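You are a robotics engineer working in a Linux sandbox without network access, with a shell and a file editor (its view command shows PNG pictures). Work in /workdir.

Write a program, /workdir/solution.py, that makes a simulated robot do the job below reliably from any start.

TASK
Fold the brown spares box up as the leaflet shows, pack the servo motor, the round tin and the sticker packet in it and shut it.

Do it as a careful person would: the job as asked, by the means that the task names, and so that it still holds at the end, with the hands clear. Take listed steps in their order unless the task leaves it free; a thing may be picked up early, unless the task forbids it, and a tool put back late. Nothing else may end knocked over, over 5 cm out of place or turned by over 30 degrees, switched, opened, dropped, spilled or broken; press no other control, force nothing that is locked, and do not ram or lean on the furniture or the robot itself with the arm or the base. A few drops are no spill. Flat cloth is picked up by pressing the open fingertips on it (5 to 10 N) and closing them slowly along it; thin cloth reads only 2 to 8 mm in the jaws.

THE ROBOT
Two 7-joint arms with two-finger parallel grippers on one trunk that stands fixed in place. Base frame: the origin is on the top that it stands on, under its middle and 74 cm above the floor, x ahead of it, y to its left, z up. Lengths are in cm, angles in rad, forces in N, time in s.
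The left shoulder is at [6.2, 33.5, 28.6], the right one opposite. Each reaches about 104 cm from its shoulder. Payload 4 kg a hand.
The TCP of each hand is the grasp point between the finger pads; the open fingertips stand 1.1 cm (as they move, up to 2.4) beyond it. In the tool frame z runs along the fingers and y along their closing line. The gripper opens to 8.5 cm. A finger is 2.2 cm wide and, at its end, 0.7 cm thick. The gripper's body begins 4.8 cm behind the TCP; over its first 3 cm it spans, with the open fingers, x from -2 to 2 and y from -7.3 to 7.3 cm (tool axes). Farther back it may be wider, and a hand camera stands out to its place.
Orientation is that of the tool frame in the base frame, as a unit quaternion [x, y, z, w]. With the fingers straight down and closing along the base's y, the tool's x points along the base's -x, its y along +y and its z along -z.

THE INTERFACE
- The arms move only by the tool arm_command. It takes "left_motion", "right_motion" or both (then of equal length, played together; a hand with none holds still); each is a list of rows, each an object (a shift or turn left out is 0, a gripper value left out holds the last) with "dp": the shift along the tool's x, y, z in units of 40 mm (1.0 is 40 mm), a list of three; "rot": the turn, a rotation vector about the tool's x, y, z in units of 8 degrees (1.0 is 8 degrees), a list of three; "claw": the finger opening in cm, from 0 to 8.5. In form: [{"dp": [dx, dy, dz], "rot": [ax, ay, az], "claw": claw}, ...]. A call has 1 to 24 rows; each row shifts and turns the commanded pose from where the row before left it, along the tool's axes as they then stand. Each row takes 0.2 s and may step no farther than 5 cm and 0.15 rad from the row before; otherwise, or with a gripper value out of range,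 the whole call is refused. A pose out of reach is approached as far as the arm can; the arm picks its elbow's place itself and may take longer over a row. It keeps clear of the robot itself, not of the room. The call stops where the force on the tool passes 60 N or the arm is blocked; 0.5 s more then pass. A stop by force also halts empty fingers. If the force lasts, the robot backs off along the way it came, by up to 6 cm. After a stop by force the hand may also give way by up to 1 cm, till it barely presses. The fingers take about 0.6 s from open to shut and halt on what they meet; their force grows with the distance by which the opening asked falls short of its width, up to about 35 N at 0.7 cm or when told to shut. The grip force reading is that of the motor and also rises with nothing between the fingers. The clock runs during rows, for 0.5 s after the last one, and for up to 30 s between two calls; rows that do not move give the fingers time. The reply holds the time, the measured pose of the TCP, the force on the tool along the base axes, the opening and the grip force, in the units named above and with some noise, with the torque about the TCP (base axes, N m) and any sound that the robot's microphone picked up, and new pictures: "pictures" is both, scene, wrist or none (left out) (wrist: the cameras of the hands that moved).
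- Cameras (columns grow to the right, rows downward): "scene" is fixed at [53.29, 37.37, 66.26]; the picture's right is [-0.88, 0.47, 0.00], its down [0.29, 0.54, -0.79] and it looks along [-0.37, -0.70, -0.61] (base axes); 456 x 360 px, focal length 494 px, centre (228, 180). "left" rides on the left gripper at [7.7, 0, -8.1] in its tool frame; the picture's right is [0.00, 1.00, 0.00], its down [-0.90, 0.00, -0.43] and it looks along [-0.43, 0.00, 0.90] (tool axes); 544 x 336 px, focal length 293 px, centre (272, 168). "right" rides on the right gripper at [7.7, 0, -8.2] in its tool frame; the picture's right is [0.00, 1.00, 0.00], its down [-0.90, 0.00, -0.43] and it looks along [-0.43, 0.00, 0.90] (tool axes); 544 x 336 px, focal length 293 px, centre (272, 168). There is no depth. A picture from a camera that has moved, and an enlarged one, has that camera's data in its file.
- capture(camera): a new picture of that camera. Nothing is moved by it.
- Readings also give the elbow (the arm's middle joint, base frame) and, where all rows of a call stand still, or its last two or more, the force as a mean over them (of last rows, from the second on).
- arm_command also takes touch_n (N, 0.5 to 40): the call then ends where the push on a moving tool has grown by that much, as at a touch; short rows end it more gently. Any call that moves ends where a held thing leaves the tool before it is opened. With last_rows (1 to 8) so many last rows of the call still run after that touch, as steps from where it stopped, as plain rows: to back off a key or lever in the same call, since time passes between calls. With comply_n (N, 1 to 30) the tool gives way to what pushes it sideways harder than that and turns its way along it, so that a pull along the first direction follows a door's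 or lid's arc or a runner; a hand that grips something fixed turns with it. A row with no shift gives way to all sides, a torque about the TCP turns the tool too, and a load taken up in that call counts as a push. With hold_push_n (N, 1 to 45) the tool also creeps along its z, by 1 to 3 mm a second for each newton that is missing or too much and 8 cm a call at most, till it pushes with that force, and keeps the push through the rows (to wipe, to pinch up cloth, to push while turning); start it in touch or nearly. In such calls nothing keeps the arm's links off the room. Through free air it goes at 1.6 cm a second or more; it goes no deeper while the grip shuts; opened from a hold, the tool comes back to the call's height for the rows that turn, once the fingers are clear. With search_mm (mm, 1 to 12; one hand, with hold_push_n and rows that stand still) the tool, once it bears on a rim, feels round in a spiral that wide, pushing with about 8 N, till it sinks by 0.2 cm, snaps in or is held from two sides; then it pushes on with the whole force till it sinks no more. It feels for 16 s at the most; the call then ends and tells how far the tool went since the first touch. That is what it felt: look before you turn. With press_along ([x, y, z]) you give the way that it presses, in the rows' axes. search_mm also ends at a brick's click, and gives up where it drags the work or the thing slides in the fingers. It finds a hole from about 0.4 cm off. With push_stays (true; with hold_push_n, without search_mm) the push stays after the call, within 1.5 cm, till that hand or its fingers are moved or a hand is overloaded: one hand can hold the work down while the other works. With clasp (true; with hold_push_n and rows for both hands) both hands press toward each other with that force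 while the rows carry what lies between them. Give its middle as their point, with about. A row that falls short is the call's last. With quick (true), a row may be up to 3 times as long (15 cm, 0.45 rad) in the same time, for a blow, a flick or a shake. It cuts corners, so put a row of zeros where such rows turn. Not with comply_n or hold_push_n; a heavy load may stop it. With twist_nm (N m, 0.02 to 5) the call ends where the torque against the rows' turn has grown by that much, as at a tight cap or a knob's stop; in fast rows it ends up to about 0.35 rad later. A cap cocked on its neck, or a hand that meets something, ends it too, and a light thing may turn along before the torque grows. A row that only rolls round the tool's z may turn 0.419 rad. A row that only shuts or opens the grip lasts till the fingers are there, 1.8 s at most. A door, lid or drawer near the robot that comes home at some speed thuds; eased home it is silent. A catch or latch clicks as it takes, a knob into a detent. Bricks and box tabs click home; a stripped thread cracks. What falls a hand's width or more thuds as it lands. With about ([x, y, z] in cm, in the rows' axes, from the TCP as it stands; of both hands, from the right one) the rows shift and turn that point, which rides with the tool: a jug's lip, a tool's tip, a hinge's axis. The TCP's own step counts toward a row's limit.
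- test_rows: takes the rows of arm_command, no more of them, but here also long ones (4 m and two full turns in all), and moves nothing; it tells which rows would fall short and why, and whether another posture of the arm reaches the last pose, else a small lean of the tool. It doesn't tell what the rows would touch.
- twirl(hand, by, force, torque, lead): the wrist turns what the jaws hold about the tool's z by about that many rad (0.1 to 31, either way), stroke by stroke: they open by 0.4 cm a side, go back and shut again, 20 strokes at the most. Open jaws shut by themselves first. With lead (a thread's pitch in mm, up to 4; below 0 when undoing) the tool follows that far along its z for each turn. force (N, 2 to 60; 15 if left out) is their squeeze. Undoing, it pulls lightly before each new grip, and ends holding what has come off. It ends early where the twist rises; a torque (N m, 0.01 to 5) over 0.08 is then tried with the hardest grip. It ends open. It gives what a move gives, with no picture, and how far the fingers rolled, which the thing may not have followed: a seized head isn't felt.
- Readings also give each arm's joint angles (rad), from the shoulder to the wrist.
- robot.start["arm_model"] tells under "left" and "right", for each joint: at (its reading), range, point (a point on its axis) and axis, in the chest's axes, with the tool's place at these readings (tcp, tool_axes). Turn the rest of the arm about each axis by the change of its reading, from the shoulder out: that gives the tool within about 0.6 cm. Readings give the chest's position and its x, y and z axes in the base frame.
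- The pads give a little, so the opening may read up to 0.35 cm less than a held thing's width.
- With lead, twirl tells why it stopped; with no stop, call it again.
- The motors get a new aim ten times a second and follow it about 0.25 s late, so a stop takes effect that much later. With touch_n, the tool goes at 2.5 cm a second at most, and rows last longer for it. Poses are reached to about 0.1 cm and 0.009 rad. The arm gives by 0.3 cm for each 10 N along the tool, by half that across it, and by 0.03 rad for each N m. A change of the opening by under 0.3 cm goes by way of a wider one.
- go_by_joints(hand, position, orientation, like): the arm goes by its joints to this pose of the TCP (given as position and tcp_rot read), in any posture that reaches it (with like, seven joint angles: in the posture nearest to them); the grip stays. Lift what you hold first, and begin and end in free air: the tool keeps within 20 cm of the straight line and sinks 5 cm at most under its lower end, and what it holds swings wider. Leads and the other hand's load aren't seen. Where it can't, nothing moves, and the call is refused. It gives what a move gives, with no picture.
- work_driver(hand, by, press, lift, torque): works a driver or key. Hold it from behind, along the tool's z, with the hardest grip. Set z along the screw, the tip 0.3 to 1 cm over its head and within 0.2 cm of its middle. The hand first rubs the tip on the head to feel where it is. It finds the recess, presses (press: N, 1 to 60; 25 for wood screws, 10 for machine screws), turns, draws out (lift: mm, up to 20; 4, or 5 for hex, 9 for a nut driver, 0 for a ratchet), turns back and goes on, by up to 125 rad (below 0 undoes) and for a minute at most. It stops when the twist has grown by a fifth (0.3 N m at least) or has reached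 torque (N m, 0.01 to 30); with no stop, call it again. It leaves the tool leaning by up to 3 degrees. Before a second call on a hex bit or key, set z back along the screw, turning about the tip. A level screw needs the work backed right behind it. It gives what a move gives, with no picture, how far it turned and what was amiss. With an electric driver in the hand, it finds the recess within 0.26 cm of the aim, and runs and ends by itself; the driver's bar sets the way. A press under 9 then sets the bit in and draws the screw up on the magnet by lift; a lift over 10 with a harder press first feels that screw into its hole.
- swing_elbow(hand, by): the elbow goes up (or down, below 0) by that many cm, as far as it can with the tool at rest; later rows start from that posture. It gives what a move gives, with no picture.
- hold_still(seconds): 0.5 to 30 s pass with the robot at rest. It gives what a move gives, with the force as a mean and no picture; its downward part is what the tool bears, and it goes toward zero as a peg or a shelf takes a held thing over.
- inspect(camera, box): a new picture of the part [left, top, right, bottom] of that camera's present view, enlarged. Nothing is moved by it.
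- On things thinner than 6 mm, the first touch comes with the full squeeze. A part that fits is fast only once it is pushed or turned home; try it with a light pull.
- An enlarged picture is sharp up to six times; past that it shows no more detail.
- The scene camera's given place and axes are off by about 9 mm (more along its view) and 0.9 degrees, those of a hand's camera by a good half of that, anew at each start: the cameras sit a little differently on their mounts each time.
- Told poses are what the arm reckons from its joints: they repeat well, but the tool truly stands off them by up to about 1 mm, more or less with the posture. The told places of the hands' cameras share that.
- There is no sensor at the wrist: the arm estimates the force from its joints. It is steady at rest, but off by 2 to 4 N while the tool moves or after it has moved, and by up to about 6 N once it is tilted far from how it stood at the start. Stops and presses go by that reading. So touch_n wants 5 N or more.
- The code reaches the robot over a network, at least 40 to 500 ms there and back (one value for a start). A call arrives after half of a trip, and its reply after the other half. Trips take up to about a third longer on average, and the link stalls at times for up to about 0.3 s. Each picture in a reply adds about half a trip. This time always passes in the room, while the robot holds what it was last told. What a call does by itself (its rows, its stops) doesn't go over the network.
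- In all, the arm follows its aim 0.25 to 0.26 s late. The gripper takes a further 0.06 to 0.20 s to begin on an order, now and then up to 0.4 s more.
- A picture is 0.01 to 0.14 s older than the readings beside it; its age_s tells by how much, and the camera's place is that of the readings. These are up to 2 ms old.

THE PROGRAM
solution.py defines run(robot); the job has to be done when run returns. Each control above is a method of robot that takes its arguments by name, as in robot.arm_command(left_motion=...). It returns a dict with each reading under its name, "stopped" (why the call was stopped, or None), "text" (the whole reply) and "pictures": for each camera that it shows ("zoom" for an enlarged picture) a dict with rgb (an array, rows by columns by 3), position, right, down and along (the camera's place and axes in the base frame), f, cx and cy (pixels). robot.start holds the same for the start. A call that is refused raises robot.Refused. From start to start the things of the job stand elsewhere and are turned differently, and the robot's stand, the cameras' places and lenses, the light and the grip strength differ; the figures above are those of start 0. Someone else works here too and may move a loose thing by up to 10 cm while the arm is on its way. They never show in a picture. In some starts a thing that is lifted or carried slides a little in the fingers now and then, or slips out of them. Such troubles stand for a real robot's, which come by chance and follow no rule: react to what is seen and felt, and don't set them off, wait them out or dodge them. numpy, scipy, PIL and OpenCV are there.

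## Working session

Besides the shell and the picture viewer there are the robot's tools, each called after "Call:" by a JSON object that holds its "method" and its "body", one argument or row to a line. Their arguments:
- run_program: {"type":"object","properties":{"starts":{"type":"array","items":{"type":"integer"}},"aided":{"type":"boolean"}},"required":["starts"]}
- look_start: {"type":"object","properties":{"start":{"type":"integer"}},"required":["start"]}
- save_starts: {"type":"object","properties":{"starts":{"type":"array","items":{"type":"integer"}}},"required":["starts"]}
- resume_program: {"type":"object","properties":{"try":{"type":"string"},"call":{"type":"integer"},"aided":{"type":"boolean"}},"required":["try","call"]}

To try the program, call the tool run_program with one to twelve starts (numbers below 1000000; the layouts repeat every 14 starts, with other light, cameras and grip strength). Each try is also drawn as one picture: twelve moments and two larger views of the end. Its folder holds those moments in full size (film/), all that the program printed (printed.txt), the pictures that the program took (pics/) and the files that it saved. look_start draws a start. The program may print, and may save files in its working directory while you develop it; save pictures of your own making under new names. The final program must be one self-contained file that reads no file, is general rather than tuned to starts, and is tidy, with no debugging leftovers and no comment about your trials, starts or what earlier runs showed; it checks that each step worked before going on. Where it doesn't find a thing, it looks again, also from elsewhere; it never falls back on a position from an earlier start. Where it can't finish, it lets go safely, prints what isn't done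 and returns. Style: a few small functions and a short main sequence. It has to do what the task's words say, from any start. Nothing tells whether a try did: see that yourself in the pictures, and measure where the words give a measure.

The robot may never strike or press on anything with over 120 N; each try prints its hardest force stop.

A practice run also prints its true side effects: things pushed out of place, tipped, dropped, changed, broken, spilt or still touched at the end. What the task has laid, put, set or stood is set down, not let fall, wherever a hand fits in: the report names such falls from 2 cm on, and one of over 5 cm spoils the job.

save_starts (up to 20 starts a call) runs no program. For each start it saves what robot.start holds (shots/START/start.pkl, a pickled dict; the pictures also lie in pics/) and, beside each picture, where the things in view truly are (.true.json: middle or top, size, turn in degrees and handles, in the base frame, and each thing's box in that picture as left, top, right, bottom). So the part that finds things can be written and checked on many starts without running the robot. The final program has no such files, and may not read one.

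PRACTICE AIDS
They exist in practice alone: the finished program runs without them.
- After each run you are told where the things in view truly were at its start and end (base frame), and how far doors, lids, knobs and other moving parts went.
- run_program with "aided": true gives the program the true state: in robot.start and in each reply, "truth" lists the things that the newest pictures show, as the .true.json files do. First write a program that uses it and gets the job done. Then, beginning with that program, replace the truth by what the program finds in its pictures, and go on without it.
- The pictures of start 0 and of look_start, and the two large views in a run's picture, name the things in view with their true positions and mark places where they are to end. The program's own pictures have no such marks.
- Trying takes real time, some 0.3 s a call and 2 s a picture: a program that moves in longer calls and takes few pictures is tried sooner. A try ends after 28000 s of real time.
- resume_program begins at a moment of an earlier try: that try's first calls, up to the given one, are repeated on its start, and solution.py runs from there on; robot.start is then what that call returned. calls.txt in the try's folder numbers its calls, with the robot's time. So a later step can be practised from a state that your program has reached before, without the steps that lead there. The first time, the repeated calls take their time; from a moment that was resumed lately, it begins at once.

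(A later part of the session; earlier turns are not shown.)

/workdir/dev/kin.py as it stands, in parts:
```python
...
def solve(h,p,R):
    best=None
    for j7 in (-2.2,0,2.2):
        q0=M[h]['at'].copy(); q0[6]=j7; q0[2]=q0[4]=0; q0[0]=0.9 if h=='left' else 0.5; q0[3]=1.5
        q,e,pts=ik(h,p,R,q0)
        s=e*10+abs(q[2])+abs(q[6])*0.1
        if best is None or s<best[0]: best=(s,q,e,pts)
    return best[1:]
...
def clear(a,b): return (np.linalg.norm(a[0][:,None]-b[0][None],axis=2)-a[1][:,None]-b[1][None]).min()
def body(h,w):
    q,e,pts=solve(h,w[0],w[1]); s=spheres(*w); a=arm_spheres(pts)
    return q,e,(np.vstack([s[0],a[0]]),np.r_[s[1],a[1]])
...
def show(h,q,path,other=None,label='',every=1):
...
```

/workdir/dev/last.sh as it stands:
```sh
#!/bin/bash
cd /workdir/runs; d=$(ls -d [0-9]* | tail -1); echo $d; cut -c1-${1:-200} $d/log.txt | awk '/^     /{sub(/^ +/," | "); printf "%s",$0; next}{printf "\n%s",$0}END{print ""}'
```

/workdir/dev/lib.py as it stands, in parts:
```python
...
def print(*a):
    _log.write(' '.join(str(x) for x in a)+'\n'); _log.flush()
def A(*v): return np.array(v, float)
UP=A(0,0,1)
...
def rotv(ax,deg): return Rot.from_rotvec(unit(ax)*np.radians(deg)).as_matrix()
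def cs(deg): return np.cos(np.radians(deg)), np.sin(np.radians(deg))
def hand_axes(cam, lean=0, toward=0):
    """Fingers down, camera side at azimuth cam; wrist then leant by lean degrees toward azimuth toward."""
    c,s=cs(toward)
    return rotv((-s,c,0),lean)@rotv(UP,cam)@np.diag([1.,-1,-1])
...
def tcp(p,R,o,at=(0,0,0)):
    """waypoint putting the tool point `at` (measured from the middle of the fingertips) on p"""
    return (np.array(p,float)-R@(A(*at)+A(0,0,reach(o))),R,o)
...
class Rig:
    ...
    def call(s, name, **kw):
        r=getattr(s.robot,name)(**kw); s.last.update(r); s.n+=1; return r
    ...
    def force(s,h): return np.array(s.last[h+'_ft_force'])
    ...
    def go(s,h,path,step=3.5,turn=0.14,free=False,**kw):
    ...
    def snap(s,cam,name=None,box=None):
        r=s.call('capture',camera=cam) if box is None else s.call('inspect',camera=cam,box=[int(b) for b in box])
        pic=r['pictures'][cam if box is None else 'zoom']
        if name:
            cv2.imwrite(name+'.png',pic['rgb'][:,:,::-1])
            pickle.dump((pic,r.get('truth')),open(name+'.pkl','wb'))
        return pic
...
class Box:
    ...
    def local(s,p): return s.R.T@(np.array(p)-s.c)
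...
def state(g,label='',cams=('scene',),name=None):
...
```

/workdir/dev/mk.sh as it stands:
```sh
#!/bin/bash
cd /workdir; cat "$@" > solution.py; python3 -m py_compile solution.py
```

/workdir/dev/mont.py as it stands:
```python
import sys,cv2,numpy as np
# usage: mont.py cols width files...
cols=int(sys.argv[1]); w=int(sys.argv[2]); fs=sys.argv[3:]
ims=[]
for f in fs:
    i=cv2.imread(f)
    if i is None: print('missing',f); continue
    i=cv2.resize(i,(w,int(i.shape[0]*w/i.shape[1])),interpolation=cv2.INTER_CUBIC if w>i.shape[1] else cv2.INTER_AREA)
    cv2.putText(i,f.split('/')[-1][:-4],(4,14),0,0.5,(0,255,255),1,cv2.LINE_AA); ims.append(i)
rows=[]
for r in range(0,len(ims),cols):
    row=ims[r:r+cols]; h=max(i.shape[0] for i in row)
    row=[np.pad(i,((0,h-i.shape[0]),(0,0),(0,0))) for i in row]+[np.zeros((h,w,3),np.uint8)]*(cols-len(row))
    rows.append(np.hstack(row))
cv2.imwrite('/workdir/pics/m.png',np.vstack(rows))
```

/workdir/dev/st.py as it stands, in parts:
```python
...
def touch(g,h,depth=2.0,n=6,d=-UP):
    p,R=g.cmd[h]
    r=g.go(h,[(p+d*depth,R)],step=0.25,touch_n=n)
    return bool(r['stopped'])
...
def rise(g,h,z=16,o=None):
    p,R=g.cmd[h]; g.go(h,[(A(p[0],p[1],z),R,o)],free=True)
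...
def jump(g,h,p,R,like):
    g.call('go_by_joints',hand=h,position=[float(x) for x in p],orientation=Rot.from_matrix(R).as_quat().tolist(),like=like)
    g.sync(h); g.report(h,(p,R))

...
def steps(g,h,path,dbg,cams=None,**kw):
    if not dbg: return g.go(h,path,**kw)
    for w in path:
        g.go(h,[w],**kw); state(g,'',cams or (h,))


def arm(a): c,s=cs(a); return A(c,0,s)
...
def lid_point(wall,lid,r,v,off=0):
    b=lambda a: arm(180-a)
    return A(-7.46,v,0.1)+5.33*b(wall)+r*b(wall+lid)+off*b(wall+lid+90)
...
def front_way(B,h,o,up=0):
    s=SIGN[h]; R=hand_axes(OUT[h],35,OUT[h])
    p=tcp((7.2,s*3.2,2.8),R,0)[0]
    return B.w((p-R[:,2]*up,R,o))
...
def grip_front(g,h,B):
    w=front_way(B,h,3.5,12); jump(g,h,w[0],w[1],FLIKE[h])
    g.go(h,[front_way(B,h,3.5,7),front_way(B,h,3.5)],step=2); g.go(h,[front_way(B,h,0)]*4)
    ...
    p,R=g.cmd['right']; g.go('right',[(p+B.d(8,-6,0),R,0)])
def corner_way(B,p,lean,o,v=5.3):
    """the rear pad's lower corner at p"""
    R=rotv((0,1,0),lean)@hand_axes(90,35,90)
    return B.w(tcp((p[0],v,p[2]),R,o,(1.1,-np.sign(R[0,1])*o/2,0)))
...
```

Call:
{"method": "resume_program", "body": {
  "try": "023_start1",
  "call": 316,
  "aided": true
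}}

```text
start 1: the program ran to its end; ended at 570 s after 89 calls; force stops 0; side effects: none; picture: runs/024_start1/film.png
truly, at the start (base frame, cm): brown spares box middle [25.2, -27.7, 0.1], turned 110.0 degrees; servo motor middle [40.3, -48.0, 1.0], turned -19.0 degrees; brown spares box inside top [25.1, -27.7, 0.2], turned 110.0 degrees; round tin middle [30.9, -51.2, 1.0], turned -116.0 degrees; sticker packet middle [19.1, -51.6, 0.9], turned -176.0 degrees; brown spares box right front ear middle [31.1, -14.2, 0.1], turned to -0.0 degrees (shut 90.0, open 0.0); brown spares box inner wall middle [40.1, -22.3, 0.1], turned to -0.0 degrees (shut 90.0, open 0.0); brown spares box wall top middle [37.5, -23.3, 0.1], turned to -0.0 degrees (shut 90.0, open 0.0); brown spares box front wall middle [34.7, -24.3, 0.1], turned to -0.0 degrees (shut 90.0, open 0.0); brown spares box right side middle [21.6, -17.6, 0.1], turned to -0.0 degrees (shut 90.0, open 0.0); red t-shirt middle [22.5, 19.8, 2.6], its own corners (two of the hem, then the upper outer ends) [[28.0, 22.1, 0.6], [25.4, 17.4, 0.2], [21.6, 23.1, 0.1], [22.6, 5.2, 0.7]], the middle of its top edge [18.5, 16.0, 0.2], 20% lying open; brown spares box left front ear middle [38.4, -34.3, 0.1], turned to -0.0 degrees (shut 90.0, open 0.0); brown spares box left side middle [28.9, -37.8, 0.1], turned to -0.0 degrees (shut 90.0, open 0.0); brown spares box right back ear middle [12.1, -21.0, 0.1], turned to 0.0 degrees (shut 90.0, open 0.0); brown spares box left back ear middle [19.4, -41.2, 0.1], turned to 0.0 degrees (shut 90.0, open 0.0); brown spares box back wall middle [15.7, -31.1, 0.1], turned to -0.0 degrees (shut 90.0, open 0.0)
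truly, at the end (base frame, cm): brown spares box middle [57.8, -10.7, -65.8], turned 108.0 degrees; servo motor middle [40.3, -48.0, 1.0], turned -19.0 degrees; brown spares box inside top [57.9, -10.6, -65.8], turned 108.0 degrees; round tin middle [30.9, -51.2, 1.0], turned -116.0 degrees; sticker packet middle [19.1, -51.6, 0.9], turned -176.0 degrees; red t-shirt middle [22.5, 19.8, 2.6], its own corners (two of the hem, then the upper outer ends) [[28.0, 22.1, 0.6], [25.4, 17.4, 0.2], [21.6, 23.1, 0.1], [22.6, 5.2, 0.7]], the middle of its top edge [18.5, 16.0, 0.2], 20% lying open; leaflet middle [-14.9, -30.7, 13.8], turned 88.0 degrees
truly, parts that move: brown spares box right front ear turns from 90 (shut) to 0 (open) degrees: -0 at the start, -0 to 90 on the way, 90 at the end; brown spares box inner wall turns from 90 (shut) to 0 (open) degrees: -0 at the start, -0 to 91.6 on the way, 91.6 at the end; brown spares box wall top turns from 90 (shut) to 0 (open) degrees: -0 at the start, -0 to 89.5 on the way, 87.6 at the end; brown spares box front wall turns from 90 (shut) to 0 (open) degrees: -0 at the start, -0 to 90.4 on the way, 89.5 at the end; brown spares box right side turns from 90 (shut) to 0 (open) degrees: -0 at the start, -0 to 90 on the way, 89.1 at the end; brown spares box left front ear turns from 90 (shut) to 0 (open) degrees: -0 at the start, -0 to 90 on the way, 90 at the end; brown spares box left side turns from 90 (shut) to 0 (open) degrees: -0 at the start, -0 to 89.2 on the way, 89.2 at the end; brown spares box right back ear turns from 90 (shut) to 0 (open) degrees: 0 at the start, 0 to 99.4 on the way, 93.1 at the end
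```

```bash
cd /workdir; dev/last.sh; d=$(ls -d runs/[0-9]* | tail -1); python3 dev/mont.py 3 520 $d/{a,b,c}_scene.png $d/{a,b,c}_left.png; tail -1 $d/calls.txt
```

```text
024_start1

[1] L 15.3,-11.3,9.8 o 8.5 | go S+=90 S-=89 FE-=90 BE-=91 FW=90 WT=89 BW=33 W+=77 W-=89 FLAP=63 x=36.9 y=-16.3 z=0.1 yaw=90 | BE+=94 BW=19 LID=25 | IW=91 BW=36 LID=7 W+=78 | LID=10 | LID=11 | LID=12 | LID=14 | LID=16 |  | LID=19 | LID=29 z=0.2 tilt=1 | W-=88 x=37.4 z=0.1 yaw=88 tilt=0 | BE-=94 LID=37 W+=76 W-=65 FLAP=57 x=37.8 yaw=87 | over S+=89 S-=89 FE+=90 FE-=90 BE+=99 FW=90 WT=89 IW=91 LID=37 W+=74 W-=65 FLAP=56 x=37.8 y=-16.4 z=0.1 yaw=87
[31] R 44.0,-27.8,14.5 o 2.6 | let go S-=89 FE-=90 BE+=94 BE-=92 FW=90 WT=88 IW=92 BW=51 LID=17 W+=73 W-=72 FLAP=51 x=46.7 y=-24.9 z=0.1 yaw=48
[34] R 28.4,-17.3,6.3 o 0.0 | stop S+=89 S-=89 BE+=93 BE-=91 FW=90 WT=88 IW=92 BW=30 LID=12 W+=76 W-=81 FLAP=49 x=52.9 y=-32.6 z=4.4 yaw=26 tilt=26
[37] L 42.7,-11.2,12.6 o 8.0 | LID=11 y=-32.8 z=3.3 yaw=25 tilt=20
[40] L 42.9,-10.9,11.7 o 7.0 | W+=79 W-=83 FLAP=48 x=52.4 y=-33.3 z=3.0 yaw=26 tilt=17
[43] L 42.3,-10.7,12.0 o 5.4 | BW=29 W+=80 W-=91 x=51.7 y=-33.9 z=3.9 tilt=22
[46] L 42.2,-10.7,11.8 F -3,-1,-0 o 4.9 | x=51.1 y=-34.4 z=4.0 yaw=25
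[49] L 42.1,-10.6,11.6 o 4.3 | x=50.9 y=-34.6 tilt=21
[52] L 42.0,-10.6,11.5 o 4.0
   TEXT ['heard: thud'] | x=57.8 y=-10.7 z=-65.8 yaw=108 tilt=152
[55] L 42.4,-10.6,10.6 F -3,-1,-0 o 4.0 | 
[58] L 42.8,-10.6,9.8 o 4.0 | 
[61] L 43.1,-10.7,8.8 o 4.2 | 
[64] L 43.4,-10.7,8.5 o 5.2 | 
[67] L 42.9,-10.7,9.8 F -3,-3,-1 o 5.2 | 
[70] L 42.5,-10.8,10.3 o 5.2 | 
[73] L 42.6,-10.7,9.2 o 5.2 | 
[76] L 42.6,-10.7,8.1 o 5.2 |  | down x=57.8 y=-10.7 z=-65.8 yaw=108 tilt=152
[82] L 42.5,-10.7,14.0 o 5.2 | free x=57.8 y=-10.7 z=-65.8 yaw=108 tilt=152
[85] R 28.3,-17.3,14.0 o 0.0 | end x=57.8 y=-10.7 z=-65.8 yaw=108 tilt=152
405 569.5 s capture
```

View /workdir/pics/m.png

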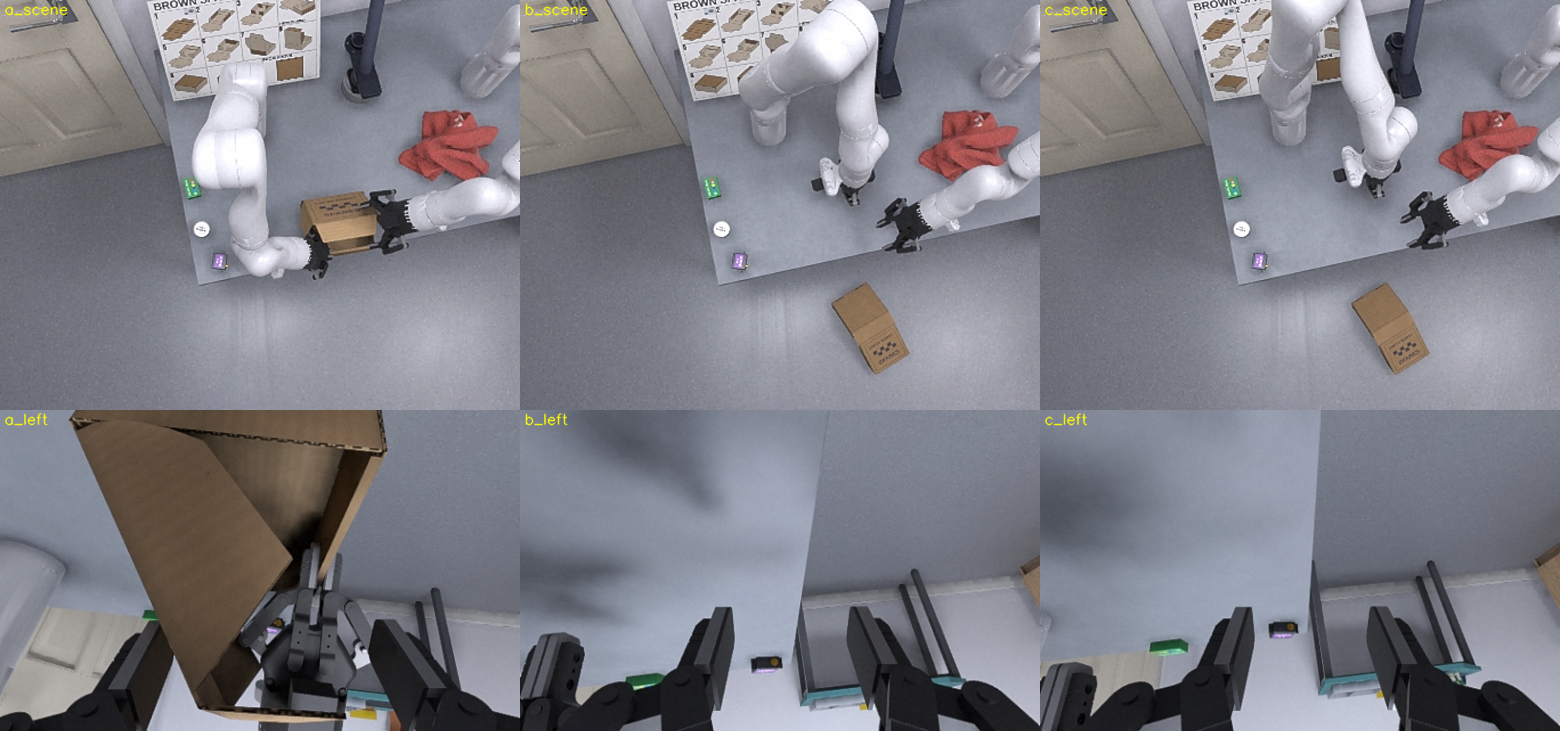

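```bash
cd /workdir; python3 - <<'E'
import json,glob
for i in range(14):
    seen={}
    for f in glob.glob(f'shots/{i}/pics/*.true.json')+glob.glob(f'shots/{i}/*.true.json'):
        d=json.load(open(f)); d=d if isinstance(d,list) else d.get('things',d)
        for x in d:
            if x['name'].startswith(('servo','round','stick')): seen[x['name'][:5]]=(x.get('centre')[:2],x.get('yaw'))
    print(i,sorted(seen.items()))
E
cat >> dev/st.py <<'E'
SHOULDER={'left':A(6.2,33.5,28.6),'right':A(6.2,-33.5,28.6)}
def pick_axes(h,c,yaw,round_):
    """returns azimuth the wrist leans toward, and lean"""
    away=np.degrees(np.arctan2(*(c-SHOULDER[h])[1::-1]))
    az=away if round_ else away+(yaw-away+90)%180-90
    for lean in range(0,45,5):
        wrist=c+33*hand_axes(0,lean,az)@A(0,0,-1)
        if np.linalg.norm(wrist-SHOULDER[h])>26.5: break
    return az,lean
def pack(g,B,name,slot,width):
    h='right'
    T=state(g,'',('scene',)); x=T[name]; c=A(*x['centre'][:2],0)
    az,lean=pick_axes(h,c,x['yaw'],name=='round tin'); print(name,az,lean)
    R=hand_axes(az+180,lean,az); low=UP*(0.35+1.1*cs(lean)[1])
    p=tcp(c+low-R[:,2]*0+A(*cs(az),0)*-0.6*np.tan(np.radians(lean)),R,width)[0]
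    jump(g,h,p+UP*14,R,[-np.radians(np.degrees(np.arctan2(*(c-SHOULDER[h])[1::-1]))),0.4,0,2.1,0,0.8,-2.5])
    g.go(h,[(p+UP*10,R,8.5)]*2); g.snap(h,name[:5]); g.call('hold_still',seconds=1); f0=g.force(h)
    g.go(h,[(p,R,7.5)],step=2); g.go(h,[(p,R,0)]*4); g.go(h,[(p+UP*10,R,0)],step=2)
    g.call('hold_still',seconds=1); print('weight',g.force(h)-f0)
    Q=rotv(UP,B.az-az); q=B.p(*slot,0.2)+Q@(p-c)
    g.go(h,[(q+UP*10,Q@R,0),(q+UP*1.0,Q@R,0)],step=2.5)
    touch(g,h,1.6,5); p,R=g.cmd[h]; o=g.last[h+'_opening']+1.2
    g.go(h,[(p,R,o)]*3+[(p-R[:,2]*12,R,o)],step=2)
E
```

```text
0 [('round', ([38.1, -45.8], -90.0)), ('servo', ([27.0, -43.4], 102.0)), ('stick', ([18.7, -44.9], 147.0))]
1 [('round', ([30.9, -51.2], -116.0)), ('servo', ([40.3, -48.0], -19.0)), ('stick', ([19.1, -51.6], -176.0))]
2 [('round', ([29.8, -38.2], 153.0)), ('servo', ([38.6, -39.1], -164.0)), ('stick', ([17.9, -38.8], -51.0))]
3 [('round', ([37.8, -39.8], -11.0)), ('servo', ([28.8, -41.4], -92.0))]
4 [('round', ([30.2, -42.2], -117.0)), ('servo', ([41.0, -44.0], -32.0)), ('stick', ([19.0, -42.6], -51.0))]
5 [('round', ([30.8, -41.7], 123.0)), ('servo', ([38.7, -40.2], 166.0)), ('stick', ([21.2, -39.7], 115.0))]
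6 [('round', ([28.9, -49.8], 124.0)), ('servo', ([38.4, -49.7], 115.0)), ('stick', ([20.7, -49.1], -49.0))]
7 [('round', ([26.2, -48.5], 65.0)), ('servo', ([38.6, -50.0], -85.0))]
8 [('round', ([42.2, 27.6], 11.0)), ('servo', ([20.5, 42.2], 19.0)), ('stick', ([34.4, 35.1], 19.0))]
9 [('round', ([24.7, -37.4], 89.0)), ('servo', ([33.8, -39.2], 120.0))]
10 [('round', ([40.7, -43.9], -127.0)), ('servo', ([33.0, -41.1], -68.0)), ('stick', ([22.9, -41.7], 119.0))]
11 [('round', ([27.6, -47.3], -157.0)), ('servo', ([38.0, -48.4], 120.0)), ('stick', ([19.8, -48.0], -157.0))]
12 [('round', ([18.7, -43.1], 145.0)), ('servo', ([37.1, -48.5], 53.0)), ('stick', ([20.6, -51.9], -57.0))]
13 [('round', ([28.7, -47.3], -131.0)), ('servo', ([39.0, -50.0], 110.0)), ('stick', ([19.2, -50.5], -15.0))]
```

```bash
cd /workdir; python3 - <<'E'
s=open('dev/st.py').read()
s=s.replace("R=hand_axes(az+180,lean,az)","R=hand_axes(az,lean,az)").replace("0.4,0,2.1,0,0.8,-2.5])","0.4,0,2.1,0,0.8,0])")
open('dev/st.py','w').write(s)
E
cat > dev/e10.py <<'E'
def main(robot):
    g=Rig(robot); B=Box((36.9,-16.3),0); g.verbose=2; r='right'
    g.go(r,[front_way(B,r,2.5)]*3+[front_way(B,r,2.5,14)]); state(g,'let go',(r,))
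    pack(g,B,'servo motor',(-3.4,-2.7),4.2); g.verbose=1
    pack(g,B,'round tin',(2.6,0),4.3)
    pack(g,B,'sticker packet',(-3.4,2.7),3.6)
    rise(g,r,20)
    T=state(g,'end',('scene','right'),'c')
    for k in ('servo motor','round tin','sticker packet'): print(k,B.local(T[k]['centre']),T[k]['yaw'],T[k]['tilt'])
E
dev/mk.sh dev/lib.py dev/st.py dev/e10.py
```

```text
(no output)
```

Call:
{"method": "resume_program", "body": {
  "try": "023_start1",
  "call": 316,
  "aided": true
}}

```text
start 1: the program ran to its end; ended at 576 s after 41 calls; force stops 0; side effects: none; picture: runs/025_start1/film.png
truly, at the start (base frame, cm): brown spares box middle [25.2, -27.7, 0.1], turned 110.0 degrees; servo motor middle [40.3, -48.0, 1.0], turned -19.0 degrees; brown spares box inside top [25.1, -27.7, 0.2], turned 110.0 degrees; round tin middle [30.9, -51.2, 1.0], turned -116.0 degrees; sticker packet middle [19.1, -51.6, 0.9], turned -176.0 degrees; brown spares box right front ear middle [31.1, -14.2, 0.1], turned to -0.0 degrees (shut 90.0, open 0.0); brown spares box inner wall middle [40.1, -22.3, 0.1], turned to -0.0 degrees (shut 90.0, open 0.0); brown spares box wall top middle [37.5, -23.3, 0.1], turned to -0.0 degrees (shut 90.0, open 0.0); brown spares box front wall middle [34.7, -24.3, 0.1], turned to -0.0 degrees (shut 90.0, open 0.0); brown spares box right side middle [21.6, -17.6, 0.1], turned to -0.0 degrees (shut 90.0, open 0.0); red t-shirt middle [22.5, 19.8, 2.6], its own corners (two of the hem, then the upper outer ends) [[28.0, 22.1, 0.6], [25.4, 17.4, 0.2], [21.6, 23.1, 0.1], [22.6, 5.2, 0.7]], the middle of its top edge [18.5, 16.0, 0.2], 20% lying open; brown spares box left front ear middle [38.4, -34.3, 0.1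], turned to -0.0 degrees (shut 90.0, open 0.0); brown spares box left side middle [28.9, -37.8, 0.1], turned to -0.0 degrees (shut 90.0, open 0.0); brown spares box right back ear middle [12.1, -21.0, 0.1], turned to 0.0 degrees (shut 90.0, open 0.0); brown spares box left back ear middle [19.4, -41.2, 0.1], turned to 0.0 degrees (shut 90.0, open 0.0); brown spares box back wall middle [15.7, -31.1, 0.1], turned to -0.0 degrees (shut 90.0, open 0.0)
truly, at the end (base frame, cm): brown spares box middle [36.8, -16.7, 0.1], turned 90.0 degrees; servo motor middle [33.5, -19.3, 1.2], turned 0.0 degrees; brown spares box inside top [36.7, -16.7, 0.2], turned 90.0 degrees; round tin middle [39.7, -16.2, 1.2], turned -81.0 degrees; sticker packet middle [27.2, -51.9, 0.9], turned -171.0 degrees; brown spares box right lid wing middle [19.7, -8.5, 8.7], turned to 76.6 degrees (shut 90.0, open 0.0); brown spares box wall top middle [44.1, -16.6, 5.4], turned to 87.9 degrees (shut 90.0, open 0.0); brown spares box right side middle [36.8, -8.6, 2.8], turned to 89.9 degrees (shut 90.0, open 0.0); brown spares box lid flap middle [13.2, -16.8, 12.9], turned to 62.7 degrees (shut 90.0, open 0.0); brown spares box right back ear middle [29.8, -11.4, 2.7], turned to 93.5 degrees (shut 90.0, open 0.0); brown spares box front wall middle [44.3, -16.6, 2.8], turned to 89.5 degrees (shut 90.0, open 0.0); brown spares box left back ear middle [29.7, -22.0, 2.8], turned to 91.2 degrees (shut 90.0, open 0.0); brown spares box left side middle [36.9, -24.8, 2.8], turned to 89.2 degrees (shut 90.0, open 0.0); brown spares box lid middle [19.0, -16.8, 6.9], turned to -0.5 degrees (shut 90.0, open 0.0); brown spares box back wall middle [27.2, -16.7, 1.6], turned to 33.3 degrees (shut 90.0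, open 0.0); brown spares box left lid wing middle [19.8, -24.5, 8.8], turned to 89.0 degrees (shut 90.0, open 0.0)
truly, parts that move: brown spares box right front ear turns from 90 (shut) to 0 (open) degrees: -0 at the start, -0 to -0 on the way, -0 at the end; brown spares box inner wall turns from 90 (shut) to 0 (open) degrees: -0 at the start, -0 to 91.3 on the way, 91.3 at the end; brown spares box wall top turns from 90 (shut) to 0 (open) degrees: -0 at the start, -0 to 89.3 on the way, 87.9 at the end; brown spares box front wall turns from 90 (shut) to 0 (open) degrees: -0 at the start, -0 to 89.7 on the way, 89.5 at the end; brown spares box right side turns from 90 (shut) to 0 (open) degrees: -0 at the start, -0 to 89.9 on the way, 89.9 at the end; brown spares box left front ear turns from 90 (shut) to 0 (open) degrees: -0 at the start, -0 to 89.6 on the way, 89.6 at the end; brown spares box left side turns from 90 (shut) to 0 (open) degrees: -0 at the start, -0 to 89.2 on the way, 89.2 at the end; brown spares box right back ear turns from 90 (shut) to 0 (open) degrees: 0 at the start, 0 to 93.5 on the way, 93.5 at the end
```

```bash
cd /workdir; dev/last.sh; d=$(ls -d runs/[0-9]* | tail -1); python3 dev/mont.py 2 600 $d/{servo,round,stick,c_right}.png; tail -1 $d/calls.txt
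```

```text
025_start1

[1] R 44.0,-28.9,16.2 o 2.5 q -0.3,0.5,0.0,1.9,-0.7,1.1,-0.8 | let go S-=89 BE+=94 BE-=91 FW=90 WT=88 IW=91 BW=33 W+=77 W-=89 FLAP=63 x=36.8 y=-16.3 z=0.1 yaw=90 | 
servo motor -19.0 0
[4] R 40.3,-48.0,16.6 o 2.5 q -0.1,0.3,0.4,2.0,-0.2,0.9,0.3
[5] R 40.3,-48.0,12.5 o 8.5 q -0.1,0.4,0.4,2.0,-0.2,0.7,0.3
[8] R 40.3,-48.0,2.5 o 7.5 q -0.2,0.6,0.2,2.1,-0.3,0.4,0.4
[9] R 40.3,-48.0,2.5 o 4.2 q -0.2,0.6,0.2,2.1,-0.3,0.4,0.4
[10] R 40.2,-48.0,12.6 o 4.2 q -0.1,0.4,0.4,2.0,-0.2,0.7,0.3
weight [ 0.3 -0.3 -0.8]
[12] R 33.5,-19.1,3.6 o 4.2 q 0.6,0.5,0.1,2.3,-0.2,0.3,-0.3
[13] R 33.5,-19.0,2.7 e -0.0,0.0,0.6 o 4.2 q 0.6,0.6,0.1,2.3,-0.2,0.3,-0.3
[14] R 33.5,-18.9,14.8 o 5.4 q 0.7,0.2,0.2,2.2,-0.1,0.7,-0.4 | S+=90 y=-16.7
round tin -35.62535297910871 0
[16] R 30.9,-51.2,16.5 o 5.4
[17] R 30.9,-51.2,12.5 o 8.5
[20] R 30.8,-51.1,2.5 o 7.5
[21] R 30.8,-51.1,2.5 o 4.2
[22] R 30.8,-51.1,12.5 o 4.2
weight [ 0.3 -1.9 -1.3]
[24] R 39.5,-16.2,3.8 o 4.2
[25] R 39.6,-16.2,2.7 e 0.1,0.1,0.6 o 4.2
[26] R 39.5,-16.3,14.7 o 5.4 | 
sticker packet 4.000000000000014 15
[28] R 19.5,-51.5,16.8 o 5.4
[29] R 19.5,-51.6,12.9 o 8.5
[32] R 19.6,-51.5,2.8 o 7.5
[33] R 19.6,-51.5,2.8 o 0.0
[34] R 19.5,-51.6,12.9 o 0.0
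weight [ 0.8 -0.2 -2.1]
[36] R 33.8,-13.6,4.1 o 0.0
[37] R 33.9,-13.6,2.8 e -0.0,0.0,0.4 o 0.0
[38] R 37.0,-13.6,14.3 o 1.2
[39] R 36.9,-13.6,19.9 o 1.2 | end S+=90 S-=89 BE+=94 BE-=91 FW=90 WT=88 BW=33 W+=77 W-=89 FLAP=63 x=36.8 y=-16.7 z=0.1 yaw=90
servo motor [-3.4 -3.   1.2] 0.0 0
round tin [2.8 0.1 1.2] -81.0 0
sticker packet [ -9.7 -35.6   0.9] -171.0 0
357 575.7 s capture
```

View /workdir/pics/m.png

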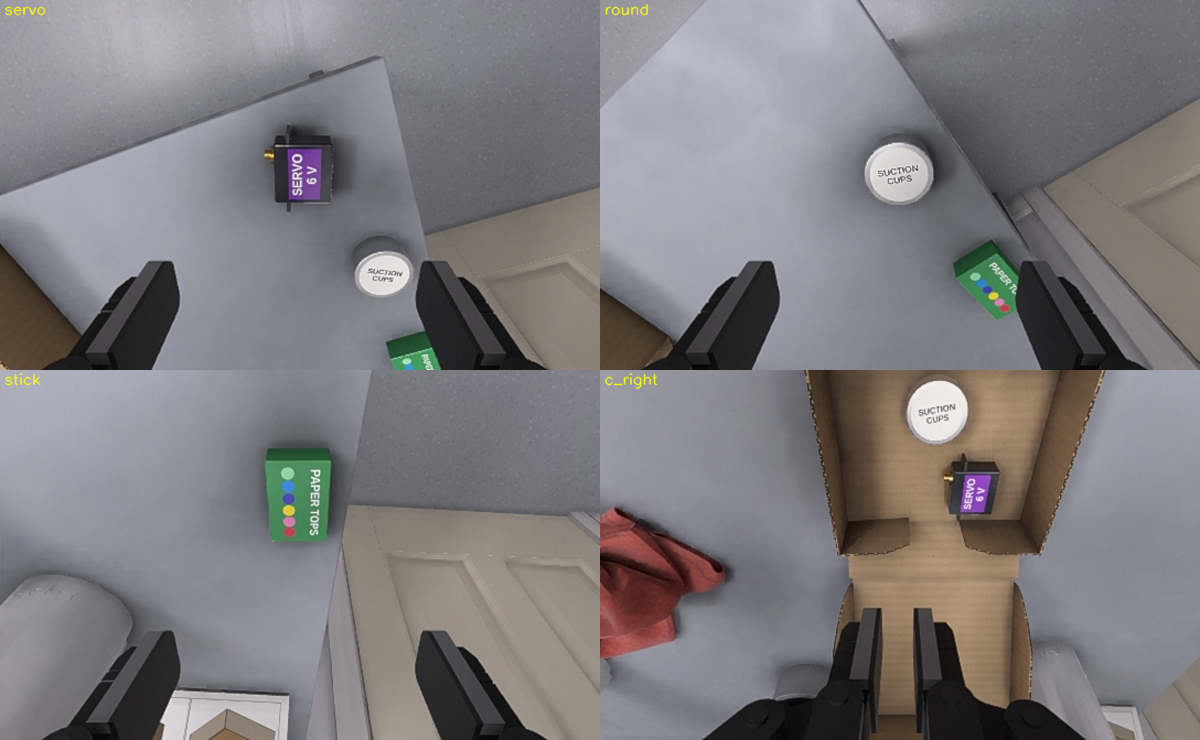

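```bash
cd /workdir; python3 - <<'E'
s=open('dev/st.py').read()
a=s.index('def corner_way'); b=s.index('SHOULDER=')
s=s[:a]+'''def corner_way(B,p,lean,o,side=0):
    """the rear pad's lower corner at p"""
    R=rotv((0,1,0),lean)@hand_axes(90,35*side,90)
    return B.w(tcp((p[0],1.1+4.2*side,p[2]),R,o,(1.1,-np.sign(R[0,1])*o/2,0)))
def close_paths(B,F=108):
    up=[corner_way(B,lid_point(33,0,14.3,0)+A(-2,0,dz),0,8.5,1) for dz in (7,-2.5)]
    up+=[corner_way(B,lid_point(a,0,14.3,0)+A(-0.1,0,-dz),0,8.5,1) for a,dz in ((33,2.5),(42,2.0),(52,2.0),(62,2.3),(72,2.8),(82,3.5),(90,4.2))]
    def top(e,a): return lid_point(90,90-e,14.21-a,0,-0.1)
    up+=[corner_way(B,top(e,a),0,8.5,s) for e,a,s in ((83,4.1,0.6),(76,4,0.2),(68,3.9,0))]
    over=[corner_way(B,top(e,a),lean,8.5) for e,a,lean in ((60,3.8,0),(50,3.7,2),(40,3.5,5),(32,3.4,8))]
    def span(e,f,a=3.4,r=3.0):
        p=top(e,a); q=lid_point(90,90-e,14.21,0)+r*arm(e-f)+0.1*arm(e-f+90); d=q-p
        return corner_way(B,p,np.degrees(np.arctan2(-d[2],d[0])),np.linalg.norm(d))
    tuck=[corner_way(B,top(25,3.4),8,7)]+[span(e,f) for e,f in ((25,70),(25,85),(25,97),(25,F),(21,F),(17,F-2),(13,100))]
    p,R,o=tuck[-1]; lean=np.degrees(np.arctan2(*(B.R.T@-R[:,2])[[0,2]]))
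    down=[corner_way(B,top(13,3.4),lean,5.2),corner_way(B,top(13,3.4),10,5.2),corner_way(B,top(13,3.4),0,5.2),corner_way(B,top(6,3.4),-4,5.2),corner_way(B,top(0,3.4),-6,5.2)]
    return up,over,tuck,down
def stop_way(B,back=0,z=3.5): return B.w(tcp((-8.7-back,-3,z),hand_axes(180),7.5))
'''+s[b:]
open('dev/st.py','w').write(s)
E
cat > /tmp/c4.py <<'E'
import sys; sys.path.insert(0,'/workdir/dev')
from kin import *
exec(open('/workdir/dev/st.py').read())
B=Box((36.8,-16.7),0)
up,over,tuck,down=close_paths(B)
q=show('left',[0.7,0.4,-0.1,2.0,-1.0,0.8,-1.8],up,front_way(B,'right',0),every=3)
show('left',q,over[-1:]+tuck+down,stop_way(B),every=2)
for w in (stop_way(B,2,16),stop_way(B,2)): print(solve('right',*w[:2])[:2],clear(body('right',w)[2],body('left',over[-1])[2]))
E
python3 /tmp/c4.py
cat > dev/e10.py <<'E'
def main(robot):
    g=Rig(robot); B=Box((36.8,-16.7),0); g.verbose=1; h='left'; r='right'
    up,over,tuck,down=close_paths(B)
    grip_front(g,r,B)
    g.go(h,up[:2],step=1.5); state(g,'go',(h,'right')); g.verbose=0
    steps(g,h,up[2:],True,(h,r),step=1.0); g.verbose=1
    state(g,'over',('scene',h,'right'),'a')
    g.go(r,[front_way(B,r,2.0)]*3); state(g,'open',(h,r))
    g.go(r,[front_way(B,r,2.0,5),(B.p(12,-14,14),g.cmd[r][1],2)],step=1.5); state(g,'let go',(h,r))
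    g.verbose=0; steps(g,h,over,True,(h,r),step=1.0); g.verbose=2
    g.go(r,[(B.p(2,-24,20),hand_axes(-90),7.5)])
    jump(g,r,B.p(-6,-20,20),hand_axes(180),[0,0.2,0,2.2,0,0.7,2.9])
    g.go(r,[stop_way(B,2.5,16),stop_way(B,2.5),stop_way(B)],step=2); state(g,'stop',(h,r,'scene'),'b')
    g.verbose=0
    steps(g,h,tuck+down,True,(h,r),step=0.7,turn=0.06)
    g.verbose=1
    state(g,'down',('scene',h,'right'),'c')
    rise(g,h,14); state(g,'free',(h,r)); rise(g,r,14)
    g.call('hold_still',seconds=10)
    state(g,'end',('scene',h,'right'),'d')
E
dev/mk.sh dev/lib.py dev/st.py dev/e10.py
```

```text
 holder [-0.2  0.7  0.   2.1 -1.   0.7 -0.5] e=0.0
 l [ 15. -12.  19.] [ 1.   0.2 -0.2  2.3 -1.1  0.1 -1.8] e=0.0 other 16.5 pole 7 elbow [11. 25. 70.]
 l [ 19. -12.  13.] [ 0.4  0.7 -1.   2.3 -1.1 -0.3 -1.6] e=0.0 other 17.6 pole 9 elbow [29. 23. 62.]
 l [ 27. -12.  17.] [ 0.7  0.4 -0.2  2.1 -1.1  0.3 -1.5] e=0.0 other 13.6 pole 18 elbow [18. 23. 68.]
 l [ 35. -14.  17.] [ 1.   0.5  0.2  1.7 -0.5  0.7 -2.1] e=0.0 other 7.8 pole 16 elbow [18. 15. 65.]
 l [ 37. -17.  16.] [ 1.2  0.8  0.4  1.2 -0.3  1.2 -2.4] e=0.0 other 4.1 pole 11 elbow [18.  5. 58.]
 holder [ 0.5  0.5 -0.   2.5  0.1  0.2  2.5] e=0.0
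 l [ 43. -17.  12.] [ 1.   1.   0.3  0.9 -0.4  1.4 -2.3] e=0.0 other 3.4 pole 16 elbow [26.  4. 52.]
 l [ 42. -17.  12.] [ 1.   1.   0.3  1.  -0.4  1.3 -2.3] e=0.0 other 3.4 pole 16 elbow [25.  4. 53.]
 l [ 42. -17.  11.] [ 0.9  1.1  0.2  0.7 -0.4  1.6 -2.3] e=0.0 other 4.5 pole 19 elbow [30.  4. 48.]
 l [ 42. -17.  10.] [ 0.8  1.2  0.2  0.5 -0.5  1.8 -2.3] e=0.0 other 5.3 pole 20 elbow [34.  5. 42.]
 l [ 43. -17.   9.] [ 0.8  1.4  0.1  0.1 -0.6  2.  -2.4] e=0.0 other 6.1 pole 22 elbow [37.  5. 34.]
 l [ 43. -17.  10.] [ 1.   1.   0.3  0.9 -0.4  1.4 -2.3] e=0.0 other 3.9 pole 17 elbow [26.  3. 50.]
 l [ 43. -17.   9.] [ 1.2  0.9  0.4  1.2 -0.3  1.1 -2.3] e=0.0 other 2.2 pole 12 elbow [20.  2. 54.]
 l [ 43. -17.   8.] [ 1.2  0.9  0.4  1.2 -0.3  1.  -2.3] e=0.0 other 1.9 pole 11 elbow [19.  2. 54.]
(array([ 0.58,  0.04, -0.  ,  2.31, -0.  ,  0.79,  2.56]), np.float64(4.112433215226998e-14)) 7.841292298565666
(array([ 0.55,  0.44, -0.04,  2.5 ,  0.09,  0.2 ,  2.47]), np.float64(3.6286965684567485e-14)) 5.171451621376383
```

```bash
cd /workdir; sed -i 's/hand_axes(90,35\*side,90)/hand_axes(90,20+15*side,90)/; s/1.1+4.2\*side/1.8+3.5*side/; s/tcp((-8.7-back,-3,z),hand_axes(180),7.5)/tcp((-8.7-back,-2,z),hand_axes(180),7.5)/' dev/st.py; python3 /tmp/c4.py | tail -11;  dev/mk.sh dev/lib.py dev/st.py dev/e10.py
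```

```text
 holder [ 0.5  0.5 -0.   2.4  0.1  0.3  2.5] e=0.0
 l [ 43. -16.  12.] [ 0.8  0.8  0.1  1.4 -0.6  0.9 -2. ] e=0.0 other 4.1 pole 20 elbow [27. 11. 58.]
 l [ 42. -15.  12.] [ 0.8  0.8  0.1  1.4 -0.6  0.9 -2. ] e=0.0 other 4.3 pole 20 elbow [26. 12. 59.]
 l [ 42. -15.  12.] [ 0.7  0.9  0.1  1.2 -0.6  1.1 -2. ] e=0.0 other 5.2 pole 22 elbow [30. 12. 55.]
 l [ 42. -15.  11.] [ 0.7  1.   0.1  1.1 -0.7  1.3 -2. ] e=0.0 other 6.0 pole 23 elbow [34. 11. 52.]
 l [ 43. -15.   9.] [ 0.6  1.1  0.1  1.  -0.7  1.4 -2. ] e=0.0 other 6.8 pole 23 elbow [36. 11. 48.]
 l [ 43. -15.  10.] [ 0.8  0.8  0.1  1.4 -0.6  0.9 -1.9] e=0.0 other 4.7 pole 20 elbow [28. 11. 57.]
 l [ 43. -15.   9.] [ 0.9  0.7  0.2  1.6 -0.6  0.6 -1.9] e=0.0 other 3.7 pole 18 elbow [23. 10. 60.]
 l [ 42. -15.   8.] [ 0.9  0.7  0.2  1.6 -0.6  0.5 -1.9] e=0.0 other 3.5 pole 17 elbow [23. 10. 59.]
(array([ 0.61,  0.06, -0.  ,  2.3 , -0.  ,  0.79,  2.53]), np.float64(5.2738270516313186e-14)) 8.631010676615833
(array([ 0.58,  0.44, -0.04,  2.48,  0.08,  0.22,  2.45]), np.float64(3.582301394584871e-14)) 5.755441144525204
```

Call:
{"method": "resume_program", "body": {
  "try": "025_start1",
  "call": 357,
  "aided": true
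}}

```text
start 1: the program ran to its end; ended at 676 s after 115 calls; force stops 0; side effects: spares lid is still touched; spares flap is still touched; picture: runs/026_start1/film.png
truly, at the start (base frame, cm): brown spares box middle [25.2, -27.7, 0.1], turned 110.0 degrees; servo motor middle [40.3, -48.0, 1.0], turned -19.0 degrees; brown spares box inside top [25.1, -27.7, 0.2], turned 110.0 degrees; round tin middle [30.9, -51.2, 1.0], turned -116.0 degrees; sticker packet middle [19.1, -51.6, 0.9], turned -176.0 degrees; brown spares box right front ear middle [31.1, -14.2, 0.1], turned to -0.0 degrees (shut 90.0, open 0.0); brown spares box inner wall middle [40.1, -22.3, 0.1], turned to -0.0 degrees (shut 90.0, open 0.0); brown spares box wall top middle [37.5, -23.3, 0.1], turned to -0.0 degrees (shut 90.0, open 0.0); brown spares box front wall middle [34.7, -24.3, 0.1], turned to -0.0 degrees (shut 90.0, open 0.0); brown spares box right side middle [21.6, -17.6, 0.1], turned to -0.0 degrees (shut 90.0, open 0.0); red t-shirt middle [22.5, 19.8, 2.6], its own corners (two of the hem, then the upper outer ends) [[28.0, 22.1, 0.6], [25.4, 17.4, 0.2], [21.6, 23.1, 0.1], [22.6, 5.2, 0.7]], the middle of its top edge [18.5, 16.0, 0.2], 20% lying open; brown spares box left front ear middle [38.4, -34.3, 0.1], turned to -0.0 degrees (shut 90.0, open 0.0); brown spares box left side middle [28.9, -37.8, 0.1], turned to -0.0 degrees (shut 90.0, open 0.0); brown spares box right back ear middle [12.1, -21.0, 0.1], turned to 0.0 degrees (shut 90.0, open 0.0); brown spares box left back ear middle [19.4, -41.2, 0.1], turned to 0.0 degrees (shut 90.0, open 0.0); brown spares box back wall middle [15.7, -31.1, 0.1], turned to -0.0 degrees (shut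 90.0, open 0.0)
truly, at the end (base frame, cm): brown spares box middle [42.4, -17.4, 0.1], turned 91.0 degrees; servo motor middle [44.2, -19.7, 1.2], turned 30.0 degrees; brown spares box inside top [42.3, -17.4, 0.2], turned 91.0 degrees; round tin middle [43.5, -15.1, 1.2], turned -61.0 degrees; sticker packet middle [27.2, -51.9, 0.9], turned -171.0 degrees; brown spares box lid flap middle [42.5, -17.4, 16.3], turned to 91.4 degrees (shut 90.0, open 0.0); brown spares box lid middle [40.1, -17.4, 9.4], turned to -64.0 degrees (shut 90.0, open 0.0); brown spares box right lid wing middle [41.6, -8.5, 9.7], turned to 55.9 degrees (shut 90.0, open 0.0); brown spares box left lid wing middle [42.2, -25.6, 9.7], turned to 76.8 degrees (shut 90.0, open 0.0); brown spares box inner wall middle [51.5, -17.3, 6.0], turned to 57.2 degrees (shut 90.0, open 0.0); brown spares box right front ear middle [49.5, -9.5, 4.0], turned to 91.2 degrees (shut 90.0, open 0.0); brown spares box back wall middle [37.4, -17.5, 1.2], turned to 155.9 degrees (shut 90.0, open 0.0); brown spares box right side middle [42.3, -7.5, 2.0], turned to 46.1 degrees (shut 90.0, open 0.0); brown spares box right back ear middle [37.8, -8.0, 2.4], turned to 168.7 degrees (shut 90.0, open 0.0); brown spares box front wall middle [51.7, -17.3, 2.0], turned to 46.1 degrees (shut 90.0, open 0.0); brown spares box left front ear middle [49.7, -25.1, 4.0], turned to 91.2 degrees (shut 90.0, open 0.0)
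truly, parts that move: brown spares box right front ear turns from 90 (shut) to 0 (open) degrees: -0 at the start, -0 to 91.2 on the way, 91.2 at the end; brown spares box inner wall turns from 90 (shut) to 0 (open) degrees: -0 at the start, -0 to 100.4 on the way, 57.2 at the end; brown spares box wall top turns from 90 (shut) to 0 (open) degrees: -0 at the start, -0 to 89.3 on the way, 40 at the end; brown spares box front wall turns from 90 (shut) to 0 (open) degrees: -0 at the start, -0 to 90 on the way, 46.1 at the end; brown spares box right side turns from 90 (shut) to 0 (open) degrees: -0 at the start, -0 to 89.9 on the way, 46.1 at the end; brown spares box left front ear turns from 90 (shut) to 0 (open) degrees: -0 at the start, -0 to 91.2 on the way, 91.2 at the end; brown spares box left side turns from 90 (shut) to 0 (open) degrees: -0 at the start, -0 to 89.2 on the way, 46.1 at the end; brown spares box right back ear turns from 90 (shut) to 0 (open) degrees: 0 at the start, 0 to 168.7 on the way, 168.7 at the end
```

```bash
cd /workdir; dev/last.sh; d=$(ls -d runs/[0-9]* | tail -1); python3 dev/mont.py 4 400 $d/{a,b,c,d}_scene.png $d/{a,b,c,d}_left.png; tail -1 $d/calls.txt
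```

```text
026_start1

[1] R 44.0,-28.1,14.5 o 1.2
[2] R 43.9,-21.2,4.7 o 3.5
[3] R 43.9,-21.3,4.7 o 0.6
[4] L 15.1,-11.7,9.8 o 8.5 | go S+=90 S-=89 FE-=90 BE+=93 BE-=91 FW=90 WT=88 BW=33 W+=77 W-=89 FLAP=63 x=36.7 y=-16.7 z=0.1 yaw=90 | BW=20 LID=23 W+=78 | IW=92 BW=37 LID=7 | LID=8 | LID=10 | LID=12 | LID=13 | LID=14 |  |  | LID=21 | over S+=90 S-=89 FE-=90 BE-=91 FW=90 WT=88 IW=93 LID=21 W+=78 W-=89 FLAP=63 x=36.8 y=-16.6 z=0.1 yaw=90
[40] R 44.0,-21.3,4.8 o 2.0 | open S+=90 S-=89 FE-=90 BE-=91 FW=90 WT=87 IW=93 LID=20 W+=78 W-=89 FLAP=63 x=36.8 y=-16.6 z=0.1 yaw=90
[43] R 48.9,-30.7,14.0 o 2.0 | let go S+=90 FE-=90 BE+=93 FW=90 WT=87 IW=93 BW=90 LID=20 W+=78 W-=89 FLAP=63 x=36.8 y=-16.6 z=0.1 yaw=90 | LID=22 x=38.1 y=-16.9 yaw=86 | LID=29 x=38.7 yaw=85 | LID=36 x=39.1 yaw=84 | FE+=90 W+=76 FLAP=65 x=40.4 y=-17.1 yaw=83
[58] R 38.8,-40.7,20.0 o 7.5 q 0.0,0.2,0.3,2.0,-0.1,0.9,-1.3
[59] R 30.9,-36.7,20.0 o 7.5 q 1.8,-0.8,1.2,2.3,0.8,1.3,2.2
[60] R 28.0,-18.7,4.8 o 7.5 q 2.9,-0.7,2.2,2.5,1.2,0.6,1.4 | stop S+=89 S-=89 FE+=90 BE+=94 BE-=92 FW=90 WT=86 IW=93 BW=90 LID=40 W+=60 W-=89 FLAP=70 x=40.5 y=-17.1 z=0.1 yaw=83 | FLAP=82 x=40.7 yaw=82 | LID=31 W+=73 FLAP=101 x=41.1 y=-17.5 yaw=81 | LID=33 FLAP=107 | LID=35 FLAP=112 | LID=36 FLAP=116 | LID=37 W+=71 FLAP=118 | WT=79 IW=100 LID=39 W+=65 FLAP=122 x=41.3 | S+=85 S-=85 FW=88 WT=46 IW=69 LID=47 W+=42 FLAP=118 y=-17.1 yaw=83 | WT=45 IW=67 BW=85 LID=60 W+=28 FLAP=100 x=40.9 y=-16.8 yaw=85 | LID=50 W+=44 FLAP=82 | FW=87 BW=82 W+=46 FLAP=68 y=-17.0
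   stopped: stopped in row 2 (left hand): the arm was blocked; the commanded pose is now the measured one | S-=66 FE+=88 FE-=88 BE-=167 FW=50 WT=42 IW=59 BW=132 LID=-26 W+=56 W-=77 FLAP=108 x=43.1 y=-18.1
   stopped: stopped in row 5 (left hand): the held thing left the tool; the commanded pose is now the measured one | S-=47 FE+=91 FE-=91 BE-=172 FW=46 WT=40 IW=57 BW=160 LID=-64 FLAP=113 x=42.8 y=-17.8 yaw=86 | down S+=48 FE+=91 FE-=91 BE-=172 FW=46 WT=40 IW=57 BW=160 LID=-64 W+=56 W-=77 FLAP=113 x=42.8 y=-17.8 z=0.1 yaw=86
   stopped: stopped in row 2 (left hand): the held thing left the tool; the commanded pose is now the measured one
[108] L 42.4,-15.1,13.8 o 5.2 | free S+=46 S-=46 FE+=91 FE-=91 BE-=170 FW=46 IW=57 BW=157 LID=-66 W+=56 W-=77 FLAP=90 x=42.4 y=-17.4 z=0.1 yaw=91
[111] R 27.9,-18.7,13.9 o 7.5 | end S+=46 S-=46 FE+=91 FE-=91 BE+=169 BE-=169 FW=46 IW=57 BW=156 LID=-64 W+=56 W-=77 FLAP=91 x=42.4 y=-17.4 z=0.1 yaw=91
472 675.5 s capture
```

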